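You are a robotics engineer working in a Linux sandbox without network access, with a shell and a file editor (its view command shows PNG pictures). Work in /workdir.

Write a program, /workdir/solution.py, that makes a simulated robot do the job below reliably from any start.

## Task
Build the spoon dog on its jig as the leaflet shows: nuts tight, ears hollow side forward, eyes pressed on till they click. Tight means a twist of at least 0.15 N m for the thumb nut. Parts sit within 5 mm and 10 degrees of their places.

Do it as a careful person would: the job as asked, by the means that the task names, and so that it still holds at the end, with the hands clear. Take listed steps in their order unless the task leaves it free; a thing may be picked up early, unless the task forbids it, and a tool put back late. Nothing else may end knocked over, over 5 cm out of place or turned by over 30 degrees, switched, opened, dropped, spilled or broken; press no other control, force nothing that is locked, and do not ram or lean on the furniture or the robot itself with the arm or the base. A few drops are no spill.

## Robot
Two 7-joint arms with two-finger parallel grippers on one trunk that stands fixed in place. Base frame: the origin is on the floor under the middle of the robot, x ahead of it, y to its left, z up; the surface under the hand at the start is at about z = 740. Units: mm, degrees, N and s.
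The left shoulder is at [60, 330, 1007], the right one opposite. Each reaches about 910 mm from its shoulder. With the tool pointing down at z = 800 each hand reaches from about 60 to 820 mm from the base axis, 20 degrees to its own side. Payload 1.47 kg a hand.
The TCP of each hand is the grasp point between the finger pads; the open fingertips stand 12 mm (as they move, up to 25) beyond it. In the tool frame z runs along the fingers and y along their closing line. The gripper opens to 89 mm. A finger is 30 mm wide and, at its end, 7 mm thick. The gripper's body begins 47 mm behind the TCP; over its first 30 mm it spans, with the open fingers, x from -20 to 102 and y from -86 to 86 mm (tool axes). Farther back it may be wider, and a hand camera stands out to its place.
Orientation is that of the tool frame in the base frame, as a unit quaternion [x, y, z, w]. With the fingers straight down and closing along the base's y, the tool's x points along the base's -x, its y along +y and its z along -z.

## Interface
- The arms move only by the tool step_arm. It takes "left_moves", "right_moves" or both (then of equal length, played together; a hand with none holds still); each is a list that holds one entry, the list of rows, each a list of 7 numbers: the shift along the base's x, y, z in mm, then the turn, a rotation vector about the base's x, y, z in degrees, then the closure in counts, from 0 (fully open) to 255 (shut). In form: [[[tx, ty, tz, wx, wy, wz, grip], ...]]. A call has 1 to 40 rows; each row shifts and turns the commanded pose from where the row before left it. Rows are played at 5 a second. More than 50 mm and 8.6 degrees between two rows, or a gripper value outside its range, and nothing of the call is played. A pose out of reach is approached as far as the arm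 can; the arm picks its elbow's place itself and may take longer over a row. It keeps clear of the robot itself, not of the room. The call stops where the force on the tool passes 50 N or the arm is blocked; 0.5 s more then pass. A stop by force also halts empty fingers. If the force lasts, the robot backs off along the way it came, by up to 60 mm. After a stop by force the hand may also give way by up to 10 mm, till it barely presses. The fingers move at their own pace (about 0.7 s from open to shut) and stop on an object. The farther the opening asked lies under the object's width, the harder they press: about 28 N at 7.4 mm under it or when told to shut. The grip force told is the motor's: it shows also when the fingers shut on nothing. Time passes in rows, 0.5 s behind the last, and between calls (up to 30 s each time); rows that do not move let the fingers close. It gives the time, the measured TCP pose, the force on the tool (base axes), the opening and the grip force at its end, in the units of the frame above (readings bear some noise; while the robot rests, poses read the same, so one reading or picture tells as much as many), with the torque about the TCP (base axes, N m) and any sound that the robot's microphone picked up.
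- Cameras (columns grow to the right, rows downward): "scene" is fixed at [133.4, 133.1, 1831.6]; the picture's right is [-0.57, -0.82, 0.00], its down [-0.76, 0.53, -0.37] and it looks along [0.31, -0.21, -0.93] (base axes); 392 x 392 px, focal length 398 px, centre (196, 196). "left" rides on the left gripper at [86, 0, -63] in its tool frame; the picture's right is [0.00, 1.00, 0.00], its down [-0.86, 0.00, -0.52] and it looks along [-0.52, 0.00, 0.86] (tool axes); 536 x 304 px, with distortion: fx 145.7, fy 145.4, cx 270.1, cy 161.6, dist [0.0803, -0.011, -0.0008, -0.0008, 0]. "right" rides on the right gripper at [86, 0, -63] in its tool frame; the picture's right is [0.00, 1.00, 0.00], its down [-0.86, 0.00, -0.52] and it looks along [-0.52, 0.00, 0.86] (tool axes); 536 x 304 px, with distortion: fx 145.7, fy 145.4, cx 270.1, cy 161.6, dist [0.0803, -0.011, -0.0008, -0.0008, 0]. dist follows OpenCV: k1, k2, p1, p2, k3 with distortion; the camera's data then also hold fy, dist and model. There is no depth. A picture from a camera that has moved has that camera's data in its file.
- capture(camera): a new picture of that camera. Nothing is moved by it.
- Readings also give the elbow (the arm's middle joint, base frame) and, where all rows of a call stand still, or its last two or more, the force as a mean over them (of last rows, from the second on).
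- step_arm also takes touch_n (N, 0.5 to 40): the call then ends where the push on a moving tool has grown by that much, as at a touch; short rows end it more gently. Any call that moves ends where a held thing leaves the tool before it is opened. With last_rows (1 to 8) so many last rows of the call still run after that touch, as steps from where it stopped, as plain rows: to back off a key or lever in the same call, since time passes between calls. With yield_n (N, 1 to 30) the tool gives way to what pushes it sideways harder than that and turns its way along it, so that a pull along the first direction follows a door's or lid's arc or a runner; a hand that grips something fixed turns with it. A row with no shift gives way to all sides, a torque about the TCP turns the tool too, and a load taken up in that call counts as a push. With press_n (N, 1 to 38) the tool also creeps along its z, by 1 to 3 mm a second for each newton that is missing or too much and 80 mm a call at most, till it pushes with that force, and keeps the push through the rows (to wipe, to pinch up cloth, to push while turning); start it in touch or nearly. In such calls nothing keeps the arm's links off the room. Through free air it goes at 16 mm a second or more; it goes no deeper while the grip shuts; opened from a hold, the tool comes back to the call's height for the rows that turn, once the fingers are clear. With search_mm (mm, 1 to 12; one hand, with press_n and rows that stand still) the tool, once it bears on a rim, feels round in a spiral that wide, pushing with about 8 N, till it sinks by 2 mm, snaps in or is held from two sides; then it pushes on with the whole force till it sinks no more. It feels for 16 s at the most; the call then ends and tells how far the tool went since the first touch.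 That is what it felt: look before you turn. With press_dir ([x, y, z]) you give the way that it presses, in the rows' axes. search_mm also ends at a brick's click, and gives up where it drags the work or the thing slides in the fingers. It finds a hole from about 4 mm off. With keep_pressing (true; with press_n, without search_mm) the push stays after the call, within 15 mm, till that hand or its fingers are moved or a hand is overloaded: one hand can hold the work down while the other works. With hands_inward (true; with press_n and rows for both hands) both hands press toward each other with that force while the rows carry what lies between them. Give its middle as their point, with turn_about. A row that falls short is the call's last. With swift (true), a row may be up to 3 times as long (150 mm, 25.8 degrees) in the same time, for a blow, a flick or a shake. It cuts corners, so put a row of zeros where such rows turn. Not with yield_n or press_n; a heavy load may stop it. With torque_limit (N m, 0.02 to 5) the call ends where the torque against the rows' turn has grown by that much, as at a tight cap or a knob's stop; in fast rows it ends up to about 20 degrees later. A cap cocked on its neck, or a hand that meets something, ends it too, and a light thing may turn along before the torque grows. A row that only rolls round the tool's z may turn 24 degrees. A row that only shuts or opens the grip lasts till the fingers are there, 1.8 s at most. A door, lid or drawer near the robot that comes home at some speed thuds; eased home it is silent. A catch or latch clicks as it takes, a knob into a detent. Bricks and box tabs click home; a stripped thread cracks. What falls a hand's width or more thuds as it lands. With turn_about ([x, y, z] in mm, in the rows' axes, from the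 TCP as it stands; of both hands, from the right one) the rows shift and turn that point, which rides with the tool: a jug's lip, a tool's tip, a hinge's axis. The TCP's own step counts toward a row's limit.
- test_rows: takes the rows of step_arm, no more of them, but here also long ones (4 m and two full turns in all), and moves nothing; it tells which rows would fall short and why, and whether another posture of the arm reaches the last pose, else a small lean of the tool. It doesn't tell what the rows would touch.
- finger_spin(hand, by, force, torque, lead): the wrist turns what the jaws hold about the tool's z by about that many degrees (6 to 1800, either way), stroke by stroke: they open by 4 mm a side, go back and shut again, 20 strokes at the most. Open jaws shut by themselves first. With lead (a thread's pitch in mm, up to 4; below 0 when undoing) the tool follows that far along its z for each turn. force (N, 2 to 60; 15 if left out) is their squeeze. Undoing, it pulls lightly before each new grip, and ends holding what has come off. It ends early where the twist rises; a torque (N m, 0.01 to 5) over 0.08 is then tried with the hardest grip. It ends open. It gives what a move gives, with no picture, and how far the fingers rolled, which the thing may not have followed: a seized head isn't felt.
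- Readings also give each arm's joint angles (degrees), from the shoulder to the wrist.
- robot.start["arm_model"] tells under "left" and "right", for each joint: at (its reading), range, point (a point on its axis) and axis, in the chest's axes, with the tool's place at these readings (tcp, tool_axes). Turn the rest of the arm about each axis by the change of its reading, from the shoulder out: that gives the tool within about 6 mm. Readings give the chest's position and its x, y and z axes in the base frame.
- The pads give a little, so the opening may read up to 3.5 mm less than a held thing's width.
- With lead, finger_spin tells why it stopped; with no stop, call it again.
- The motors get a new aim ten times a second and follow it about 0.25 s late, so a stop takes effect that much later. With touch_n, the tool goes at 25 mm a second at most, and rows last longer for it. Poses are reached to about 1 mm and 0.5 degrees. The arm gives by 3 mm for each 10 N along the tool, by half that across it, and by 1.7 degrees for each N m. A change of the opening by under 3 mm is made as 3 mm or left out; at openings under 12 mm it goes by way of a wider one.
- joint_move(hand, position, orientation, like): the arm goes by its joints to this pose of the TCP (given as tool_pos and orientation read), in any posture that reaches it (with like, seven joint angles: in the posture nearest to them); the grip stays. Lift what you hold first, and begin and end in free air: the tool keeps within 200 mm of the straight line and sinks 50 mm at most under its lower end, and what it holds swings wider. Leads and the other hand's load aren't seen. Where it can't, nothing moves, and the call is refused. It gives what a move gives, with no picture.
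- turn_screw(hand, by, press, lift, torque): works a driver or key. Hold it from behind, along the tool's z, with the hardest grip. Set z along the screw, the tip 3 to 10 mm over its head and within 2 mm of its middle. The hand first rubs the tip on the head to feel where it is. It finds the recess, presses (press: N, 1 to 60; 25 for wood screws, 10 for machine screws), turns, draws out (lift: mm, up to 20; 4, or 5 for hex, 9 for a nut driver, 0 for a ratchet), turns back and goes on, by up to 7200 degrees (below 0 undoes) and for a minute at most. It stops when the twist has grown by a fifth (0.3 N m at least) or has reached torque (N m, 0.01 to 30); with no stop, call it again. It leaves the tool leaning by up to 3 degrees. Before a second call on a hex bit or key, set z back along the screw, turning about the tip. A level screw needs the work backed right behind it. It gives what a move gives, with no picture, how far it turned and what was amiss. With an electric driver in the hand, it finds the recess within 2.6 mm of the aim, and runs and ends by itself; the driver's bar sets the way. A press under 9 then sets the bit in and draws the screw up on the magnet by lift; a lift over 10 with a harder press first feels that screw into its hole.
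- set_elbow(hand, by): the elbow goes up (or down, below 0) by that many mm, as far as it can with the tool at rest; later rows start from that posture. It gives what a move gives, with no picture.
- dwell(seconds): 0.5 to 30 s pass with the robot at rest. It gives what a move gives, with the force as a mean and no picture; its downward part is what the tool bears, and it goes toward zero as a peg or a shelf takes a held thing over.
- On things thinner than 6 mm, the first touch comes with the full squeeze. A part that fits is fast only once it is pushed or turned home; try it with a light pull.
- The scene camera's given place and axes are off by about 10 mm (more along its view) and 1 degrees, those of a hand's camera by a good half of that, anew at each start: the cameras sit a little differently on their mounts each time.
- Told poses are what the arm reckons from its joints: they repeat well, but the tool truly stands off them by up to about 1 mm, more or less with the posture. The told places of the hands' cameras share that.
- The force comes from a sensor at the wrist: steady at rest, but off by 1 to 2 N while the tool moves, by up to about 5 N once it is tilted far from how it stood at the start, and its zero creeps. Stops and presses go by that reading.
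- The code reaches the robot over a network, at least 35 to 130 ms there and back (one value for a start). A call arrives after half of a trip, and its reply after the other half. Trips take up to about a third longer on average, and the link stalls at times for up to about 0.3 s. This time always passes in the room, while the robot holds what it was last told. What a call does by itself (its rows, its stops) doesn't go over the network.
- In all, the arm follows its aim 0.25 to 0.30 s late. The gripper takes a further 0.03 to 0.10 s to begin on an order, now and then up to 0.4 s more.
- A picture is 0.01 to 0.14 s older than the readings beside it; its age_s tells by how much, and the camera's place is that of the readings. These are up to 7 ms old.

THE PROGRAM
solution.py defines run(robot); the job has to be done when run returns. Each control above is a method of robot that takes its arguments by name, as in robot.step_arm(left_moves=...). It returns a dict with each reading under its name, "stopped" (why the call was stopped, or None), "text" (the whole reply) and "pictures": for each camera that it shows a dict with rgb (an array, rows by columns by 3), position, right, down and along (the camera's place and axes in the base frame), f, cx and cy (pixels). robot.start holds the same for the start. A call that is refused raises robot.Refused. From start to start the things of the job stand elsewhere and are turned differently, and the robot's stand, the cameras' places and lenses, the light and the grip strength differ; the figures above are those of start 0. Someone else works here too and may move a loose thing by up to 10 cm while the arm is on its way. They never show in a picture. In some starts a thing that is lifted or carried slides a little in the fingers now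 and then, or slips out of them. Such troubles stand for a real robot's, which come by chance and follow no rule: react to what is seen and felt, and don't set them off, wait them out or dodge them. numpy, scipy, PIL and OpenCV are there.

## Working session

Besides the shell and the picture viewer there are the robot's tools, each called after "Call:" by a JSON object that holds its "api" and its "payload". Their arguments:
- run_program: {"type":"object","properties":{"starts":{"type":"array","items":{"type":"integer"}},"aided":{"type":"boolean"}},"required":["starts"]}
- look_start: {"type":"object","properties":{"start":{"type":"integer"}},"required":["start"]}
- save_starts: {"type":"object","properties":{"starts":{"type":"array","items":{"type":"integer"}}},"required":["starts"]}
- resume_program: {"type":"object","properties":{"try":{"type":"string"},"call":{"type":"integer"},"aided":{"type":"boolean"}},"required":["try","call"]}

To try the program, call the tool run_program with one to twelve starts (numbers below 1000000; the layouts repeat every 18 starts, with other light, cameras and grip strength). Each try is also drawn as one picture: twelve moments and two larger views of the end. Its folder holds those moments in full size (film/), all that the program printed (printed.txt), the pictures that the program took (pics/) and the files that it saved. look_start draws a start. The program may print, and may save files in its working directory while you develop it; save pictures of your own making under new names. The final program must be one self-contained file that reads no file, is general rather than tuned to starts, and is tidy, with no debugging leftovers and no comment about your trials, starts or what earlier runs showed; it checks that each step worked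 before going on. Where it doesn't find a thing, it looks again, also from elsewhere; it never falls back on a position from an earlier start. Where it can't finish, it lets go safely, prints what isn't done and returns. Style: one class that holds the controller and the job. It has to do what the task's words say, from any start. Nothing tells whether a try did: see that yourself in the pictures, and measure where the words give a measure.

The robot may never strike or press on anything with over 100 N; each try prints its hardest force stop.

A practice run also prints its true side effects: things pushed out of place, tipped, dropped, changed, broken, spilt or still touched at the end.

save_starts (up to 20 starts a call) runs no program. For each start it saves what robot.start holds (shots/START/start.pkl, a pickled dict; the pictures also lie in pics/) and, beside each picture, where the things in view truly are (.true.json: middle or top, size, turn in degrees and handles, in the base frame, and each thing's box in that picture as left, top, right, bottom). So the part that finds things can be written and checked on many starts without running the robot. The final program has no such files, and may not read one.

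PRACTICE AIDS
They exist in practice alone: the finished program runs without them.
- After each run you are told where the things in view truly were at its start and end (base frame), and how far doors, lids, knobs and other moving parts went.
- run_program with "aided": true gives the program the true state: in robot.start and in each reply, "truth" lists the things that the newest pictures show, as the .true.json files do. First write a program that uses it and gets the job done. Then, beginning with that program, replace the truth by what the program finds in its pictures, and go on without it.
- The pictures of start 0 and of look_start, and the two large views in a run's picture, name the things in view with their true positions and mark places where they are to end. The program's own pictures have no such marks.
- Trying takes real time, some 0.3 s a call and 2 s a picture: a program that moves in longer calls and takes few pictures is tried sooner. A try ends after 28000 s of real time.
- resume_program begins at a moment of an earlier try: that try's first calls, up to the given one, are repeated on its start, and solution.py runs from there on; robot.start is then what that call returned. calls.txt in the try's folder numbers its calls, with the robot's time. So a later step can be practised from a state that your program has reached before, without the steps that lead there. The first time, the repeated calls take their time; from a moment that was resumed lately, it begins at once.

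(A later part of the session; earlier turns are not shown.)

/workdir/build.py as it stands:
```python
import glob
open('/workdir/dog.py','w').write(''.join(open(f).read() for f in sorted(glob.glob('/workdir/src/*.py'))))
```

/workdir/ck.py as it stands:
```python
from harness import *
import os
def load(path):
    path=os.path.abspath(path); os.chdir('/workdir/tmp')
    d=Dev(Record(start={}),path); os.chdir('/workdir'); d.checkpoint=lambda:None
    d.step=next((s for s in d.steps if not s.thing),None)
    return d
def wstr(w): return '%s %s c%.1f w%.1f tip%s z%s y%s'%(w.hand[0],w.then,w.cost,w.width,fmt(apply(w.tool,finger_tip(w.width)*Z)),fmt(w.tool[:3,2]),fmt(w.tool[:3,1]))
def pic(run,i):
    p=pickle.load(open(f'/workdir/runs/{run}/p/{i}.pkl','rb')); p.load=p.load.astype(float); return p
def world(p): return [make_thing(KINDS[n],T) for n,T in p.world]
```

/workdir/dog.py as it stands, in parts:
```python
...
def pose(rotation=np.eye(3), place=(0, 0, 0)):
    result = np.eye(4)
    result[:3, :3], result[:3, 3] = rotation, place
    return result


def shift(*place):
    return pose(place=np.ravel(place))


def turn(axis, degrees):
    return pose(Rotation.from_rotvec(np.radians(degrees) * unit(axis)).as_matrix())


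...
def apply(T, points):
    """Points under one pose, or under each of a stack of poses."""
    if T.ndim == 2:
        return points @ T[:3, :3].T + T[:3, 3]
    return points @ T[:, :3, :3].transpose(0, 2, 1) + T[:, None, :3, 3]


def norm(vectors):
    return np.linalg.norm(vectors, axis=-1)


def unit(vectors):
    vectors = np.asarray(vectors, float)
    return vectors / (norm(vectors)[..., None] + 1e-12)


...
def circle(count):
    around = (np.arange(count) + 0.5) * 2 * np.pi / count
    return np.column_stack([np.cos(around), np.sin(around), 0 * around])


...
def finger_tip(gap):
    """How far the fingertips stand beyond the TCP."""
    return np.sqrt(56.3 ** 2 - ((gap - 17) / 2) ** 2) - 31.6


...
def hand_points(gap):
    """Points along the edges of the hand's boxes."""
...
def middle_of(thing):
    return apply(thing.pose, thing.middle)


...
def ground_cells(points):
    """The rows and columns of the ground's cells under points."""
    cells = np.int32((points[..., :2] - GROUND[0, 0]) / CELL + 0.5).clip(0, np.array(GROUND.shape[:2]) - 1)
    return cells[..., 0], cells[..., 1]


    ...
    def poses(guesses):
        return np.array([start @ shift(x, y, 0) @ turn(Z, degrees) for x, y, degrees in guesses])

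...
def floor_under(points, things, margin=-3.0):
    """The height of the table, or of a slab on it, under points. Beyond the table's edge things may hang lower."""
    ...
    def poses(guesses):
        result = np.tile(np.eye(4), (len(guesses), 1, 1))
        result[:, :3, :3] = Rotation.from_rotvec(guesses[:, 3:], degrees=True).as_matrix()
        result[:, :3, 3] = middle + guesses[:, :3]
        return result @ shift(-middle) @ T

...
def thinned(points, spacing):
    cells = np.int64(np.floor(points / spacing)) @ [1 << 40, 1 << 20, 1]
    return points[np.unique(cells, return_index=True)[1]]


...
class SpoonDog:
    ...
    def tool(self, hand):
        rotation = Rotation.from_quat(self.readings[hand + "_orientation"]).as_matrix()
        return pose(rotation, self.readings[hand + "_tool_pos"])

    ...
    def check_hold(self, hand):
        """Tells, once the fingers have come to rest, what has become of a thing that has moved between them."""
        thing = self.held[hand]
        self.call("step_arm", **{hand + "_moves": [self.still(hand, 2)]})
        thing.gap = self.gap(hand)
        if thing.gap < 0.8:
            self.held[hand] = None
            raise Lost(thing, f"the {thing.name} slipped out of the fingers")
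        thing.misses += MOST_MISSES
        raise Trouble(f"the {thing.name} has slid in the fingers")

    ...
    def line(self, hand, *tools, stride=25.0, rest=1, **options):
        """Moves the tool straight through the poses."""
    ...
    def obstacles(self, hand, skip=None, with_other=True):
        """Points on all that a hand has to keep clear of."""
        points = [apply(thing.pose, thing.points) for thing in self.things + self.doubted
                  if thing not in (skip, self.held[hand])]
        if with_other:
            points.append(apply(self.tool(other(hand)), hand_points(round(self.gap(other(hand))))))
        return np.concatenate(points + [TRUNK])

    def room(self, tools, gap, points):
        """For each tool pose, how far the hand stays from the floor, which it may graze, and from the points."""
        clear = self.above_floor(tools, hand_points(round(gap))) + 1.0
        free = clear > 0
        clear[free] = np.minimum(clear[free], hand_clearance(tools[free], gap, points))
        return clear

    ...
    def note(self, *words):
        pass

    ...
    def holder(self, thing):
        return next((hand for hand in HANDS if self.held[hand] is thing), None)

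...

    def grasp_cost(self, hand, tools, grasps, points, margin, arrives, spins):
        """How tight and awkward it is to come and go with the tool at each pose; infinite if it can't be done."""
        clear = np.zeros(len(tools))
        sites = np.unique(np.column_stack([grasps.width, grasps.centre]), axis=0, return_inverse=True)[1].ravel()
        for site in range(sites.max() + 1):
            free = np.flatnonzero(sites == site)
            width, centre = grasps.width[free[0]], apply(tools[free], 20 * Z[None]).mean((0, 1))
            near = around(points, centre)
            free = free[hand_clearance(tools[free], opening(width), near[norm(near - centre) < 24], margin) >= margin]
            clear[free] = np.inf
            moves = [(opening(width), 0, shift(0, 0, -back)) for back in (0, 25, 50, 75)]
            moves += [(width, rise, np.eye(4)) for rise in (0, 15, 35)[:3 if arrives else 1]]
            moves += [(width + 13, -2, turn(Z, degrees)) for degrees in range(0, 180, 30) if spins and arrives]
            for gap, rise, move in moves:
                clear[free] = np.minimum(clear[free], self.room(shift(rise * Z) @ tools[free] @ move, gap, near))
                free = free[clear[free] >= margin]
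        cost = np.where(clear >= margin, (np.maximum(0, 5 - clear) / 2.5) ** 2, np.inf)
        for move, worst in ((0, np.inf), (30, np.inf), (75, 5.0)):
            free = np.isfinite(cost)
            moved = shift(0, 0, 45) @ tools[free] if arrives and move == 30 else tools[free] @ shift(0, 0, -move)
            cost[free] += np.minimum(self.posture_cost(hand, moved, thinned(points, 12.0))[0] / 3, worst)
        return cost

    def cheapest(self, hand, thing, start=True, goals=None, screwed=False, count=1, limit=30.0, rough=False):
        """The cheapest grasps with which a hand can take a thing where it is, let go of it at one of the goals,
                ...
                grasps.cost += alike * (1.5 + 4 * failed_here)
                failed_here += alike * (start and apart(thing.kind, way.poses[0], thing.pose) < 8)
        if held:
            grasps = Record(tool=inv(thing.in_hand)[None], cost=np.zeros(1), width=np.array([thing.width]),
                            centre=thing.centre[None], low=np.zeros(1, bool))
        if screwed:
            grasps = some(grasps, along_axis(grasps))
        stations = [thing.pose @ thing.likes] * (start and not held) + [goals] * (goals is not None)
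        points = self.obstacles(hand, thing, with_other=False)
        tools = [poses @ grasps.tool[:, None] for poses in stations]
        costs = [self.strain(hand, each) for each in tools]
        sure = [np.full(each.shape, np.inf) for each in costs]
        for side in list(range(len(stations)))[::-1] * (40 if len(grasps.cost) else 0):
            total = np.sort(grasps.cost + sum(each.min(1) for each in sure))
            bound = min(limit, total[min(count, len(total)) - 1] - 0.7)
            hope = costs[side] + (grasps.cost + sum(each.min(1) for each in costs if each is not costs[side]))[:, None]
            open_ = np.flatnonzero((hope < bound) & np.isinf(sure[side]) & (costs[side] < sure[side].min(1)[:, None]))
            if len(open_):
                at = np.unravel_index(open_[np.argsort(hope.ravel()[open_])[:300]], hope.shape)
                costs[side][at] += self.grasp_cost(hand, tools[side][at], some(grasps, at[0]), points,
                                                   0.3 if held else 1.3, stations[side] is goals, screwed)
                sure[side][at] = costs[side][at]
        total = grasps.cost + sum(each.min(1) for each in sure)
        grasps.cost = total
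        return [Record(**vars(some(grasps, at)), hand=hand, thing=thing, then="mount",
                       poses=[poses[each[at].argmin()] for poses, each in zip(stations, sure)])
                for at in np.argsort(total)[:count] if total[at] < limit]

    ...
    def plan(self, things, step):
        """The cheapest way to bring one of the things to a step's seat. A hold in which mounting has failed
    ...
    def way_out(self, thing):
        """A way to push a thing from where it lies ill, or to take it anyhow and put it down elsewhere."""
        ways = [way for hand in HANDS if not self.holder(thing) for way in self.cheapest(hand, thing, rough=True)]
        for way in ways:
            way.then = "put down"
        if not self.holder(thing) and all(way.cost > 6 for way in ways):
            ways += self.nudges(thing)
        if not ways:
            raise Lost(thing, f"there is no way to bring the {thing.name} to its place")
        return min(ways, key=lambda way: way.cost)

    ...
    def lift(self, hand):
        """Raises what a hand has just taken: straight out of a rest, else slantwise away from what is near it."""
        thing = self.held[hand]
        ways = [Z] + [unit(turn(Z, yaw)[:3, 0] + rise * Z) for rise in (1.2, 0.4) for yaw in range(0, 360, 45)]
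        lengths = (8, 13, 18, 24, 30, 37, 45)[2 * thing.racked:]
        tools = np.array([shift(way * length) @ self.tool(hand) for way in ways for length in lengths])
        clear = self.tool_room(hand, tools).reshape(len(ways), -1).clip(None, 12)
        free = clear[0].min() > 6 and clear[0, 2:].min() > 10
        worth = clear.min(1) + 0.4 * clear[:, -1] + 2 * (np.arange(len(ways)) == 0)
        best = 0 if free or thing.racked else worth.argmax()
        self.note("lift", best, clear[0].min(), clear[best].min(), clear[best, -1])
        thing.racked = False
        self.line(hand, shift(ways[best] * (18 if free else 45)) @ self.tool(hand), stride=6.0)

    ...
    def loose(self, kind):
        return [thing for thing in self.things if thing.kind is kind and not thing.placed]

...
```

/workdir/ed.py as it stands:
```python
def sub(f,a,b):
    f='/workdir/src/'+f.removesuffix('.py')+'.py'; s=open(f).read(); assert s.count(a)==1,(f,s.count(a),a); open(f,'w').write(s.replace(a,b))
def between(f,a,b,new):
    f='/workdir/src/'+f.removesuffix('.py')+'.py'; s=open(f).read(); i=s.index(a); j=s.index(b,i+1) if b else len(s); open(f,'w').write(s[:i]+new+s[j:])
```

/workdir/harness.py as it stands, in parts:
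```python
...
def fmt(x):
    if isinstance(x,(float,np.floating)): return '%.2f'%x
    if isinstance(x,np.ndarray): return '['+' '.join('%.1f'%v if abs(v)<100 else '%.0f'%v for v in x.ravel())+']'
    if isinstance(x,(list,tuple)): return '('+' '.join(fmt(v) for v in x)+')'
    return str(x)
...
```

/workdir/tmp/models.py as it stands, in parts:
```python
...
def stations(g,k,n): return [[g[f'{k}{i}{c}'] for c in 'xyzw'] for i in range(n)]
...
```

```bash
cd /workdir && export OPENBLAS_NUM_THREADS=1 OMP_NUM_THREADS=1; cp -r src bak/src_ctx14a
cat > tmp/e27.py <<'E'
from ed import *
sub('i_plan','''    def grasp_cost(self, hand, tools, grasps, points, margin, arrives, spins):
        """How tight and awkward it is to come and go with the tool at each pose; infinite if it can't be done."""
''','''    def way_from_under(self, thing):
        """The straight move that frees a long thing from under the dog with the least rubbing; else no move."""
        own, roof = apply(thing.pose, thinned(thing.points, 4.0)), np.zeros(GROUND.shape[:2])
        for points in (apply(each.pose, each.points) for each in self.things if each.placed and each is not thing):
            np.maximum.at(roof, ground_cells(points), points[:, 2])
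        roof = maximum_filter(roof, 5)
        if thing.radius < 30 or thing.racked or not (roof[ground_cells(own)] > own[:, 2] + 3).any():
            return np.zeros(3)
        ways = np.array([unit(spin[:3, 0] + rise * Z) for spin in SPINS for rise in (0.1, 0.4, 1.0)])
        moves = ways[:, None] * np.arange(5, 150, 5)[:, None]
        moved, points = own + moves[:, :, None], self.obstacles(HANDS[0], thing, with_other=False)
        tall = cKDTree(points[points[:, 2] > floor_under(points, self.things) + 2])
        rubbing = np.cumsum(((6 - tall.query(moved, distance_upper_bound=6)[0]).clip(0) ** 2).sum(2), 1)
        cost = np.where((roof[ground_cells(moved)] > moved[..., 2] + 3).any(2), np.inf, rubbing + 2 * norm(moves))
        self.note("from under", thing.name, moves.reshape(-1, 3)[cost.argmin()], cost.min())
        return moves.reshape(-1, 3)[cost.argmin()]

    def grasp_cost(self, hand, tools, grasps, points, margin, arrives, spins, out):
        """How tight and awkward it is to come and go with the tool at each pose, and to make the move `out` from
        there; infinite if it can't be done."""
''')
sub('i_plan','''        cost = np.where(clear >= margin, (np.maximum(0, 5 - clear) / 2.5) ** 2, np.inf)
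''','''        cost = np.where(clear >= margin, (np.maximum(0, 5 - clear) / 2.5) ** 2, np.inf)
        for share in (0.25, 0.5, 0.75, 1) if out.any() and not arrives else ():
            free = np.isfinite(cost)
            cost[free] += 5 * (self.room(shift(share * out) @ tools[free], 10, thinned(points, 4.0)) < 1)
''')
sub('i_plan','''        points = self.obstacles(hand, thing, with_other=False)
        tools = [poses @ grasps.tool[:, None] for poses in stations]
''','''        points = self.obstacles(hand, thing, with_other=False)
        out = self.way_from_under(thing) if start and not held else np.zeros(3)
        tools = [poses @ grasps.tool[:, None] for poses in stations]
''')
sub('i_plan','''0.3 if held else 1.3, stations[side] is goals, screwed)''','''0.3 if held else 1.3, stations[side] is goals, screwed, out)''')
sub('j_job','''        thing = self.held[hand]
        ways = [Z] + [unit(turn(Z, yaw)''','''        thing, out = self.held[hand], self.way_from_under(self.held[hand])
        tools = np.array([shift(share * out) @ self.tool(hand) for share in np.linspace(0.2, 1, 9)])
        if out.any() and self.room(tools, self.gap(hand), thinned(self.obstacles(hand), 3.0)).min() > 0:
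            self.line(hand, tools[-1], stride=4.0)
        ways = [Z] + [unit(turn(Z, yaw)''')
sub('j_job','''"""Raises what a hand has just taken: straight out of a rest, else slantwise away from what is near it."""''','''"""Raises what a hand has just taken: straight out of a rest, else from under the dog and slantwise away
        from what is near it."""''')
E
./py tmp/e27.py && ./rs; cat > tmp/t1.py <<'E'
from ck import *
import sys,time
d=load('runs/%s.pkl'%sys.argv[1]); d.note=lambda *w:print(*[fmt(x) for x in w])
th=d.loose(d.step.kind)[0]
print(th.name,fmt(middle_of(th)),fmt(th.pose[:3,3]),fmt(th.pose[:3,0]),fmt(th.pose[:3,2]), fmt(d.jig.pose[:3,3]))
t=time.time(); out=d.way_from_under(th); print(time.time()-t); d.note=lambda *w:None
w=d.plan([th],d.step); print(wstr(w) if w.then!='nudge' else w, time.time()-t)
T=w.poses[0]@w.tool; print(fmt(apply(T,finger_tip(w.width)*Z)),fmt(T[:3,2]))
print(d.room(np.array([shift(s*out)@T for s in np.linspace(0,1,9)]),w.width,d.obstacles(w.hand,th)))
im=np.full((700,1400,3),255,np.uint8); c=d.jig.pose[:3,3]
def dr(P,col):
    for p in P-c:
        cv2.circle(im,(int(350-p[1]*2),int(350-p[0]*2)),1,col,-1); cv2.circle(im,(int(1050-p[0]*2),int(550-p[2]*2)),1,col,-1)
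dr(d.obstacles(w.hand,th,False),(150,150,150)); dr(apply(th.pose,th.points),(0,0,255)); dr(apply(th.pose,th.points)+out,(0,160,0)); dr(apply(T,hand_points(10)),(255,0,0))
cv2.imwrite('tmp/v.png',im)
E
./py tmp/t1.py 051_start127/c568
```

```text
left front leg [454 205 778] [430 158 737] [0.6 -0.8 -0.2] [0.8 0.5 0.2] [470 154 752]
from under left front leg [-68.3 -18.3 70.7] 213.56
0.29822373390197754
l set down c31.9 w15.7 tip[0.0 -3.5 99.6] z[0.0 0.7 -0.7] y[-1.0 0.0 0.0] 24.188076972961426
[509 211 765] [-0.5 -0.2 -0.8]
[  2.9  -0.   -9.  -16.  -18.2 -21.9 -19.6 -13.6 -13.1]
```

View /workdir/tmp/v.png

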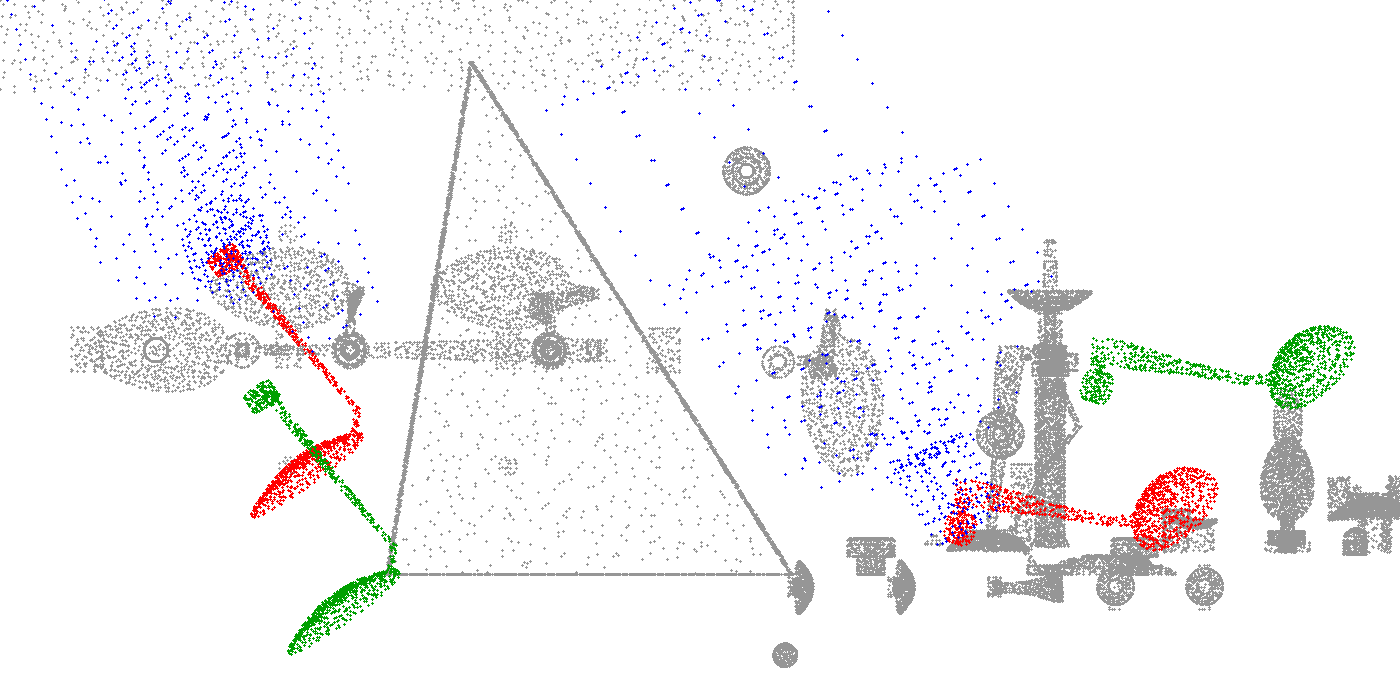

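```bash
cd /workdir && export OPENBLAS_NUM_THREADS=1 OMP_NUM_THREADS=1; cat > tmp/e27b.py <<'E'
from ed import *
sub('i_plan','''            cost[free] += 5 * (self.room(''','''            cost[free] += 30 * (self.room(''')
sub('i_plan','''        ways = [way for hand in HANDS if not self.holder(thing) for way in self.cheapest(hand, thing, rough=True)]
''','''        ways = [way for hand in HANDS if not self.holder(thing)
                for way in self.cheapest(hand, thing, limit=30.0 + 120 * self.way_from_under(thing).any(), rough=True)]
''')
E
./py tmp/e27b.py && ./rs; ./py tmp/t1.py 051_start127/c568
```

```text
left front leg [454 205 778] [430 158 737] [0.6 -0.8 -0.2] [0.8 0.5 0.2] [470 154 752]
from under left front leg [-68.3 -18.3 70.7] 213.56
0.2614119052886963
r put down c8.4 w12.0 tip[-31.9 -32.1 5.3] z[0.4 0.9 0.1] y[0.0 -0.1 1.0] 39.328282594680786
[413 175 775] [0.4 0.0 -0.9]
[14.7 23.9 25.  25.  25.  25.  25.  25.  25. ]
```

View /workdir/tmp/v.png

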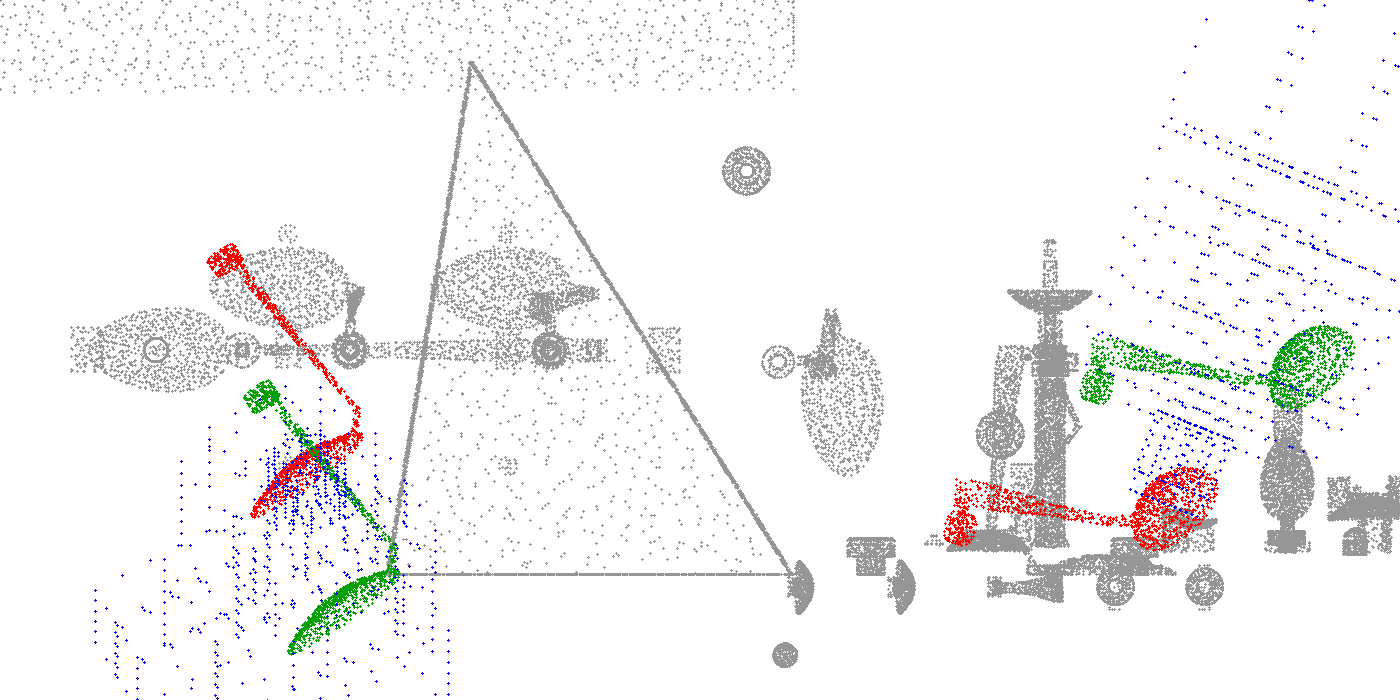

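```bash
cd /workdir; cat tmp/multi.sh; cat tmp/x6.py; tmp/multi.sh "[('051_start127/c568',2,False)]"; cat solution.py
```

```text
#!/bin/bash
# multi.sh "[('RUN/cN',steps,dropheld),...]" : stub that picks the checkpoint by the clock
cat > /workdir/solution.py <<EOT
import sys,pickle
sys.path.insert(0,'/workdir'); sys.path.insert(0,'/workdir/tmp')
CASES=$1
def run(robot):
    from harness import Dev,guarded
    import x6
    ck,n,drop=min(CASES,key=lambda c:abs(pickle.load(open('/workdir/runs/'+c[0]+'.pkl','rb'))['readings']['clock']-robot.start['clock']))
    d=Dev(robot,'/workdir/runs/'+ck+'.pkl')
    for h,t in d.held.items():
        if t and drop: d.things.remove(t); d.held[h]=None
    guarded(d,lambda d:x6.go(d,n))
EOT
from harness import *
def go(d,mode):
    "do the next `mode` open steps only"
    try:
        for step in [s for s in d.steps if not s.thing][:int(mode)]: d.do(step)
    except Trouble: d.note('STOPPED',traceback.format_exc())
import sys
sys.path.insert(0,'/workdir')
RESUME=None
def run(robot):
    from harness import Dev,guarded
    guarded(Dev(robot,RESUME),lambda d:d.build())bash: tmp/multi.sh: Permission denied
```

```bash
cd /workdir && bash tmp/multi.sh "[('051_start127/c568',2,False)]"; cat solution.py | head -4
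```

```text
import sys,pickle
sys.path.insert(0,'/workdir'); sys.path.insert(0,'/workdir/tmp')
CASES=[('051_start127/c568',2,False)]
def run(robot):
```

Call:
{"api": "resume_program", "payload": {"try": "051_start127", "call": 568, "aided": true}}

```text
start 127: the program ran to its end; ended at 1176 s after 176 calls; force stops 0; side effects: none; picture: runs/052_start127/film.png
truly, at the start (base frame, mm): spoon spine middle [460.0, 311.0, 767.0], turned -89.0 degrees; spoon tongue middle [401.0, 420.0, 768.0], turned -84.0 degrees; spoon skull middle [308.0, 398.0, 779.0], turned -84.0 degrees; right hind leg middle [688.0, -225.0, 791.0], turned 83.0 degrees; left hind leg middle [446.0, -84.0, 795.0], turned 4.0 degrees; right front leg middle [549.0, -133.0, 791.0], turned 93.0 degrees; left front leg middle [473.0, -247.0, 795.0], turned -16.0 degrees; spoon ear middle [350.0, -75.0, 780.0], turned -90.0 degrees; spoon ear middle [350.0, -125.0, 780.0], turned -90.0 degrees; spoon tail middle [350.0, -186.0, 793.0], turned -90.0 degrees; spacer ring middle [350.0, -230.0, 759.0], turned -90.0 degrees; spacer ring middle [350.0, -275.0, 759.0], turned -90.0 degrees; thumb nut middle [262.0, 10.0, 749.0], turned -158.0 degrees; thumb nut middle [426.0, -172.0, 749.0], turned -20.0 degrees; thumb nut middle [558.0, -45.0, 749.0], turned 111.0 degrees; bead eye middle [316.0, -65.0, 756.0], turned 41.0 degrees
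truly, at the end (base frame, mm): spoon spine middle [470.0, 154.0, 869.0], turned -90.0 degrees; spoon tongue middle [401.0, 420.0, 768.0], turned -84.0 degrees; spoon skull middle [308.0, 398.0, 779.0], turned -84.0 degrees; right hind leg middle [492.0, 71.0, 803.0], turned -90.0 degrees; left hind leg middle [449.0, 71.0, 807.0], turned -89.0 degrees; right front leg middle [494.0, 183.0, 803.0], turned -93.0 degrees; left front leg middle [447.0, 184.0, 807.0], turned -88.0 degrees; spoon ear middle [350.0, -75.0, 780.0], turned -90.0 degrees; spoon ear middle [350.0, -125.0, 780.0], turned -90.0 degrees; spoon tail middle [350.0, -186.0, 793.0], turned -90.0 degrees; spacer ring middle [350.0, -230.0, 759.0], turned -90.0 degrees; spacer ring middle [350.0, -275.0, 759.0], turned -90.0 degrees; thumb nut middle [262.0, 10.0, 749.0], turned -158.0 degrees; thumb nut middle [426.0, -172.0, 749.0], turned -20.0 degrees; thumb nut middle [558.0, -45.0, 749.0], turned 111.0 degrees; bead eye middle [316.0, -65.0, 756.0], turned 41.0 degrees
At the left front leg: the left front leg was put down.
```

```bash
cd /workdir; export OPENBLAS_NUM_THREADS=1 OMP_NUM_THREADS=1; ./rs; python3 final.py; cp -r src bak/src_ctx14b; cp tmp/final_solution.py bak/solution_053.py; timeout 560 python3 mock.py 2 | tail -5; cat solution.py
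```

```text
3028 lines
import sys
sys.path.insert(0,'/workdir')
RESUME=None
def run(robot):
    from harness import Dev,guarded
    guarded(Dev(robot,RESUME),lambda d:d.build())
```

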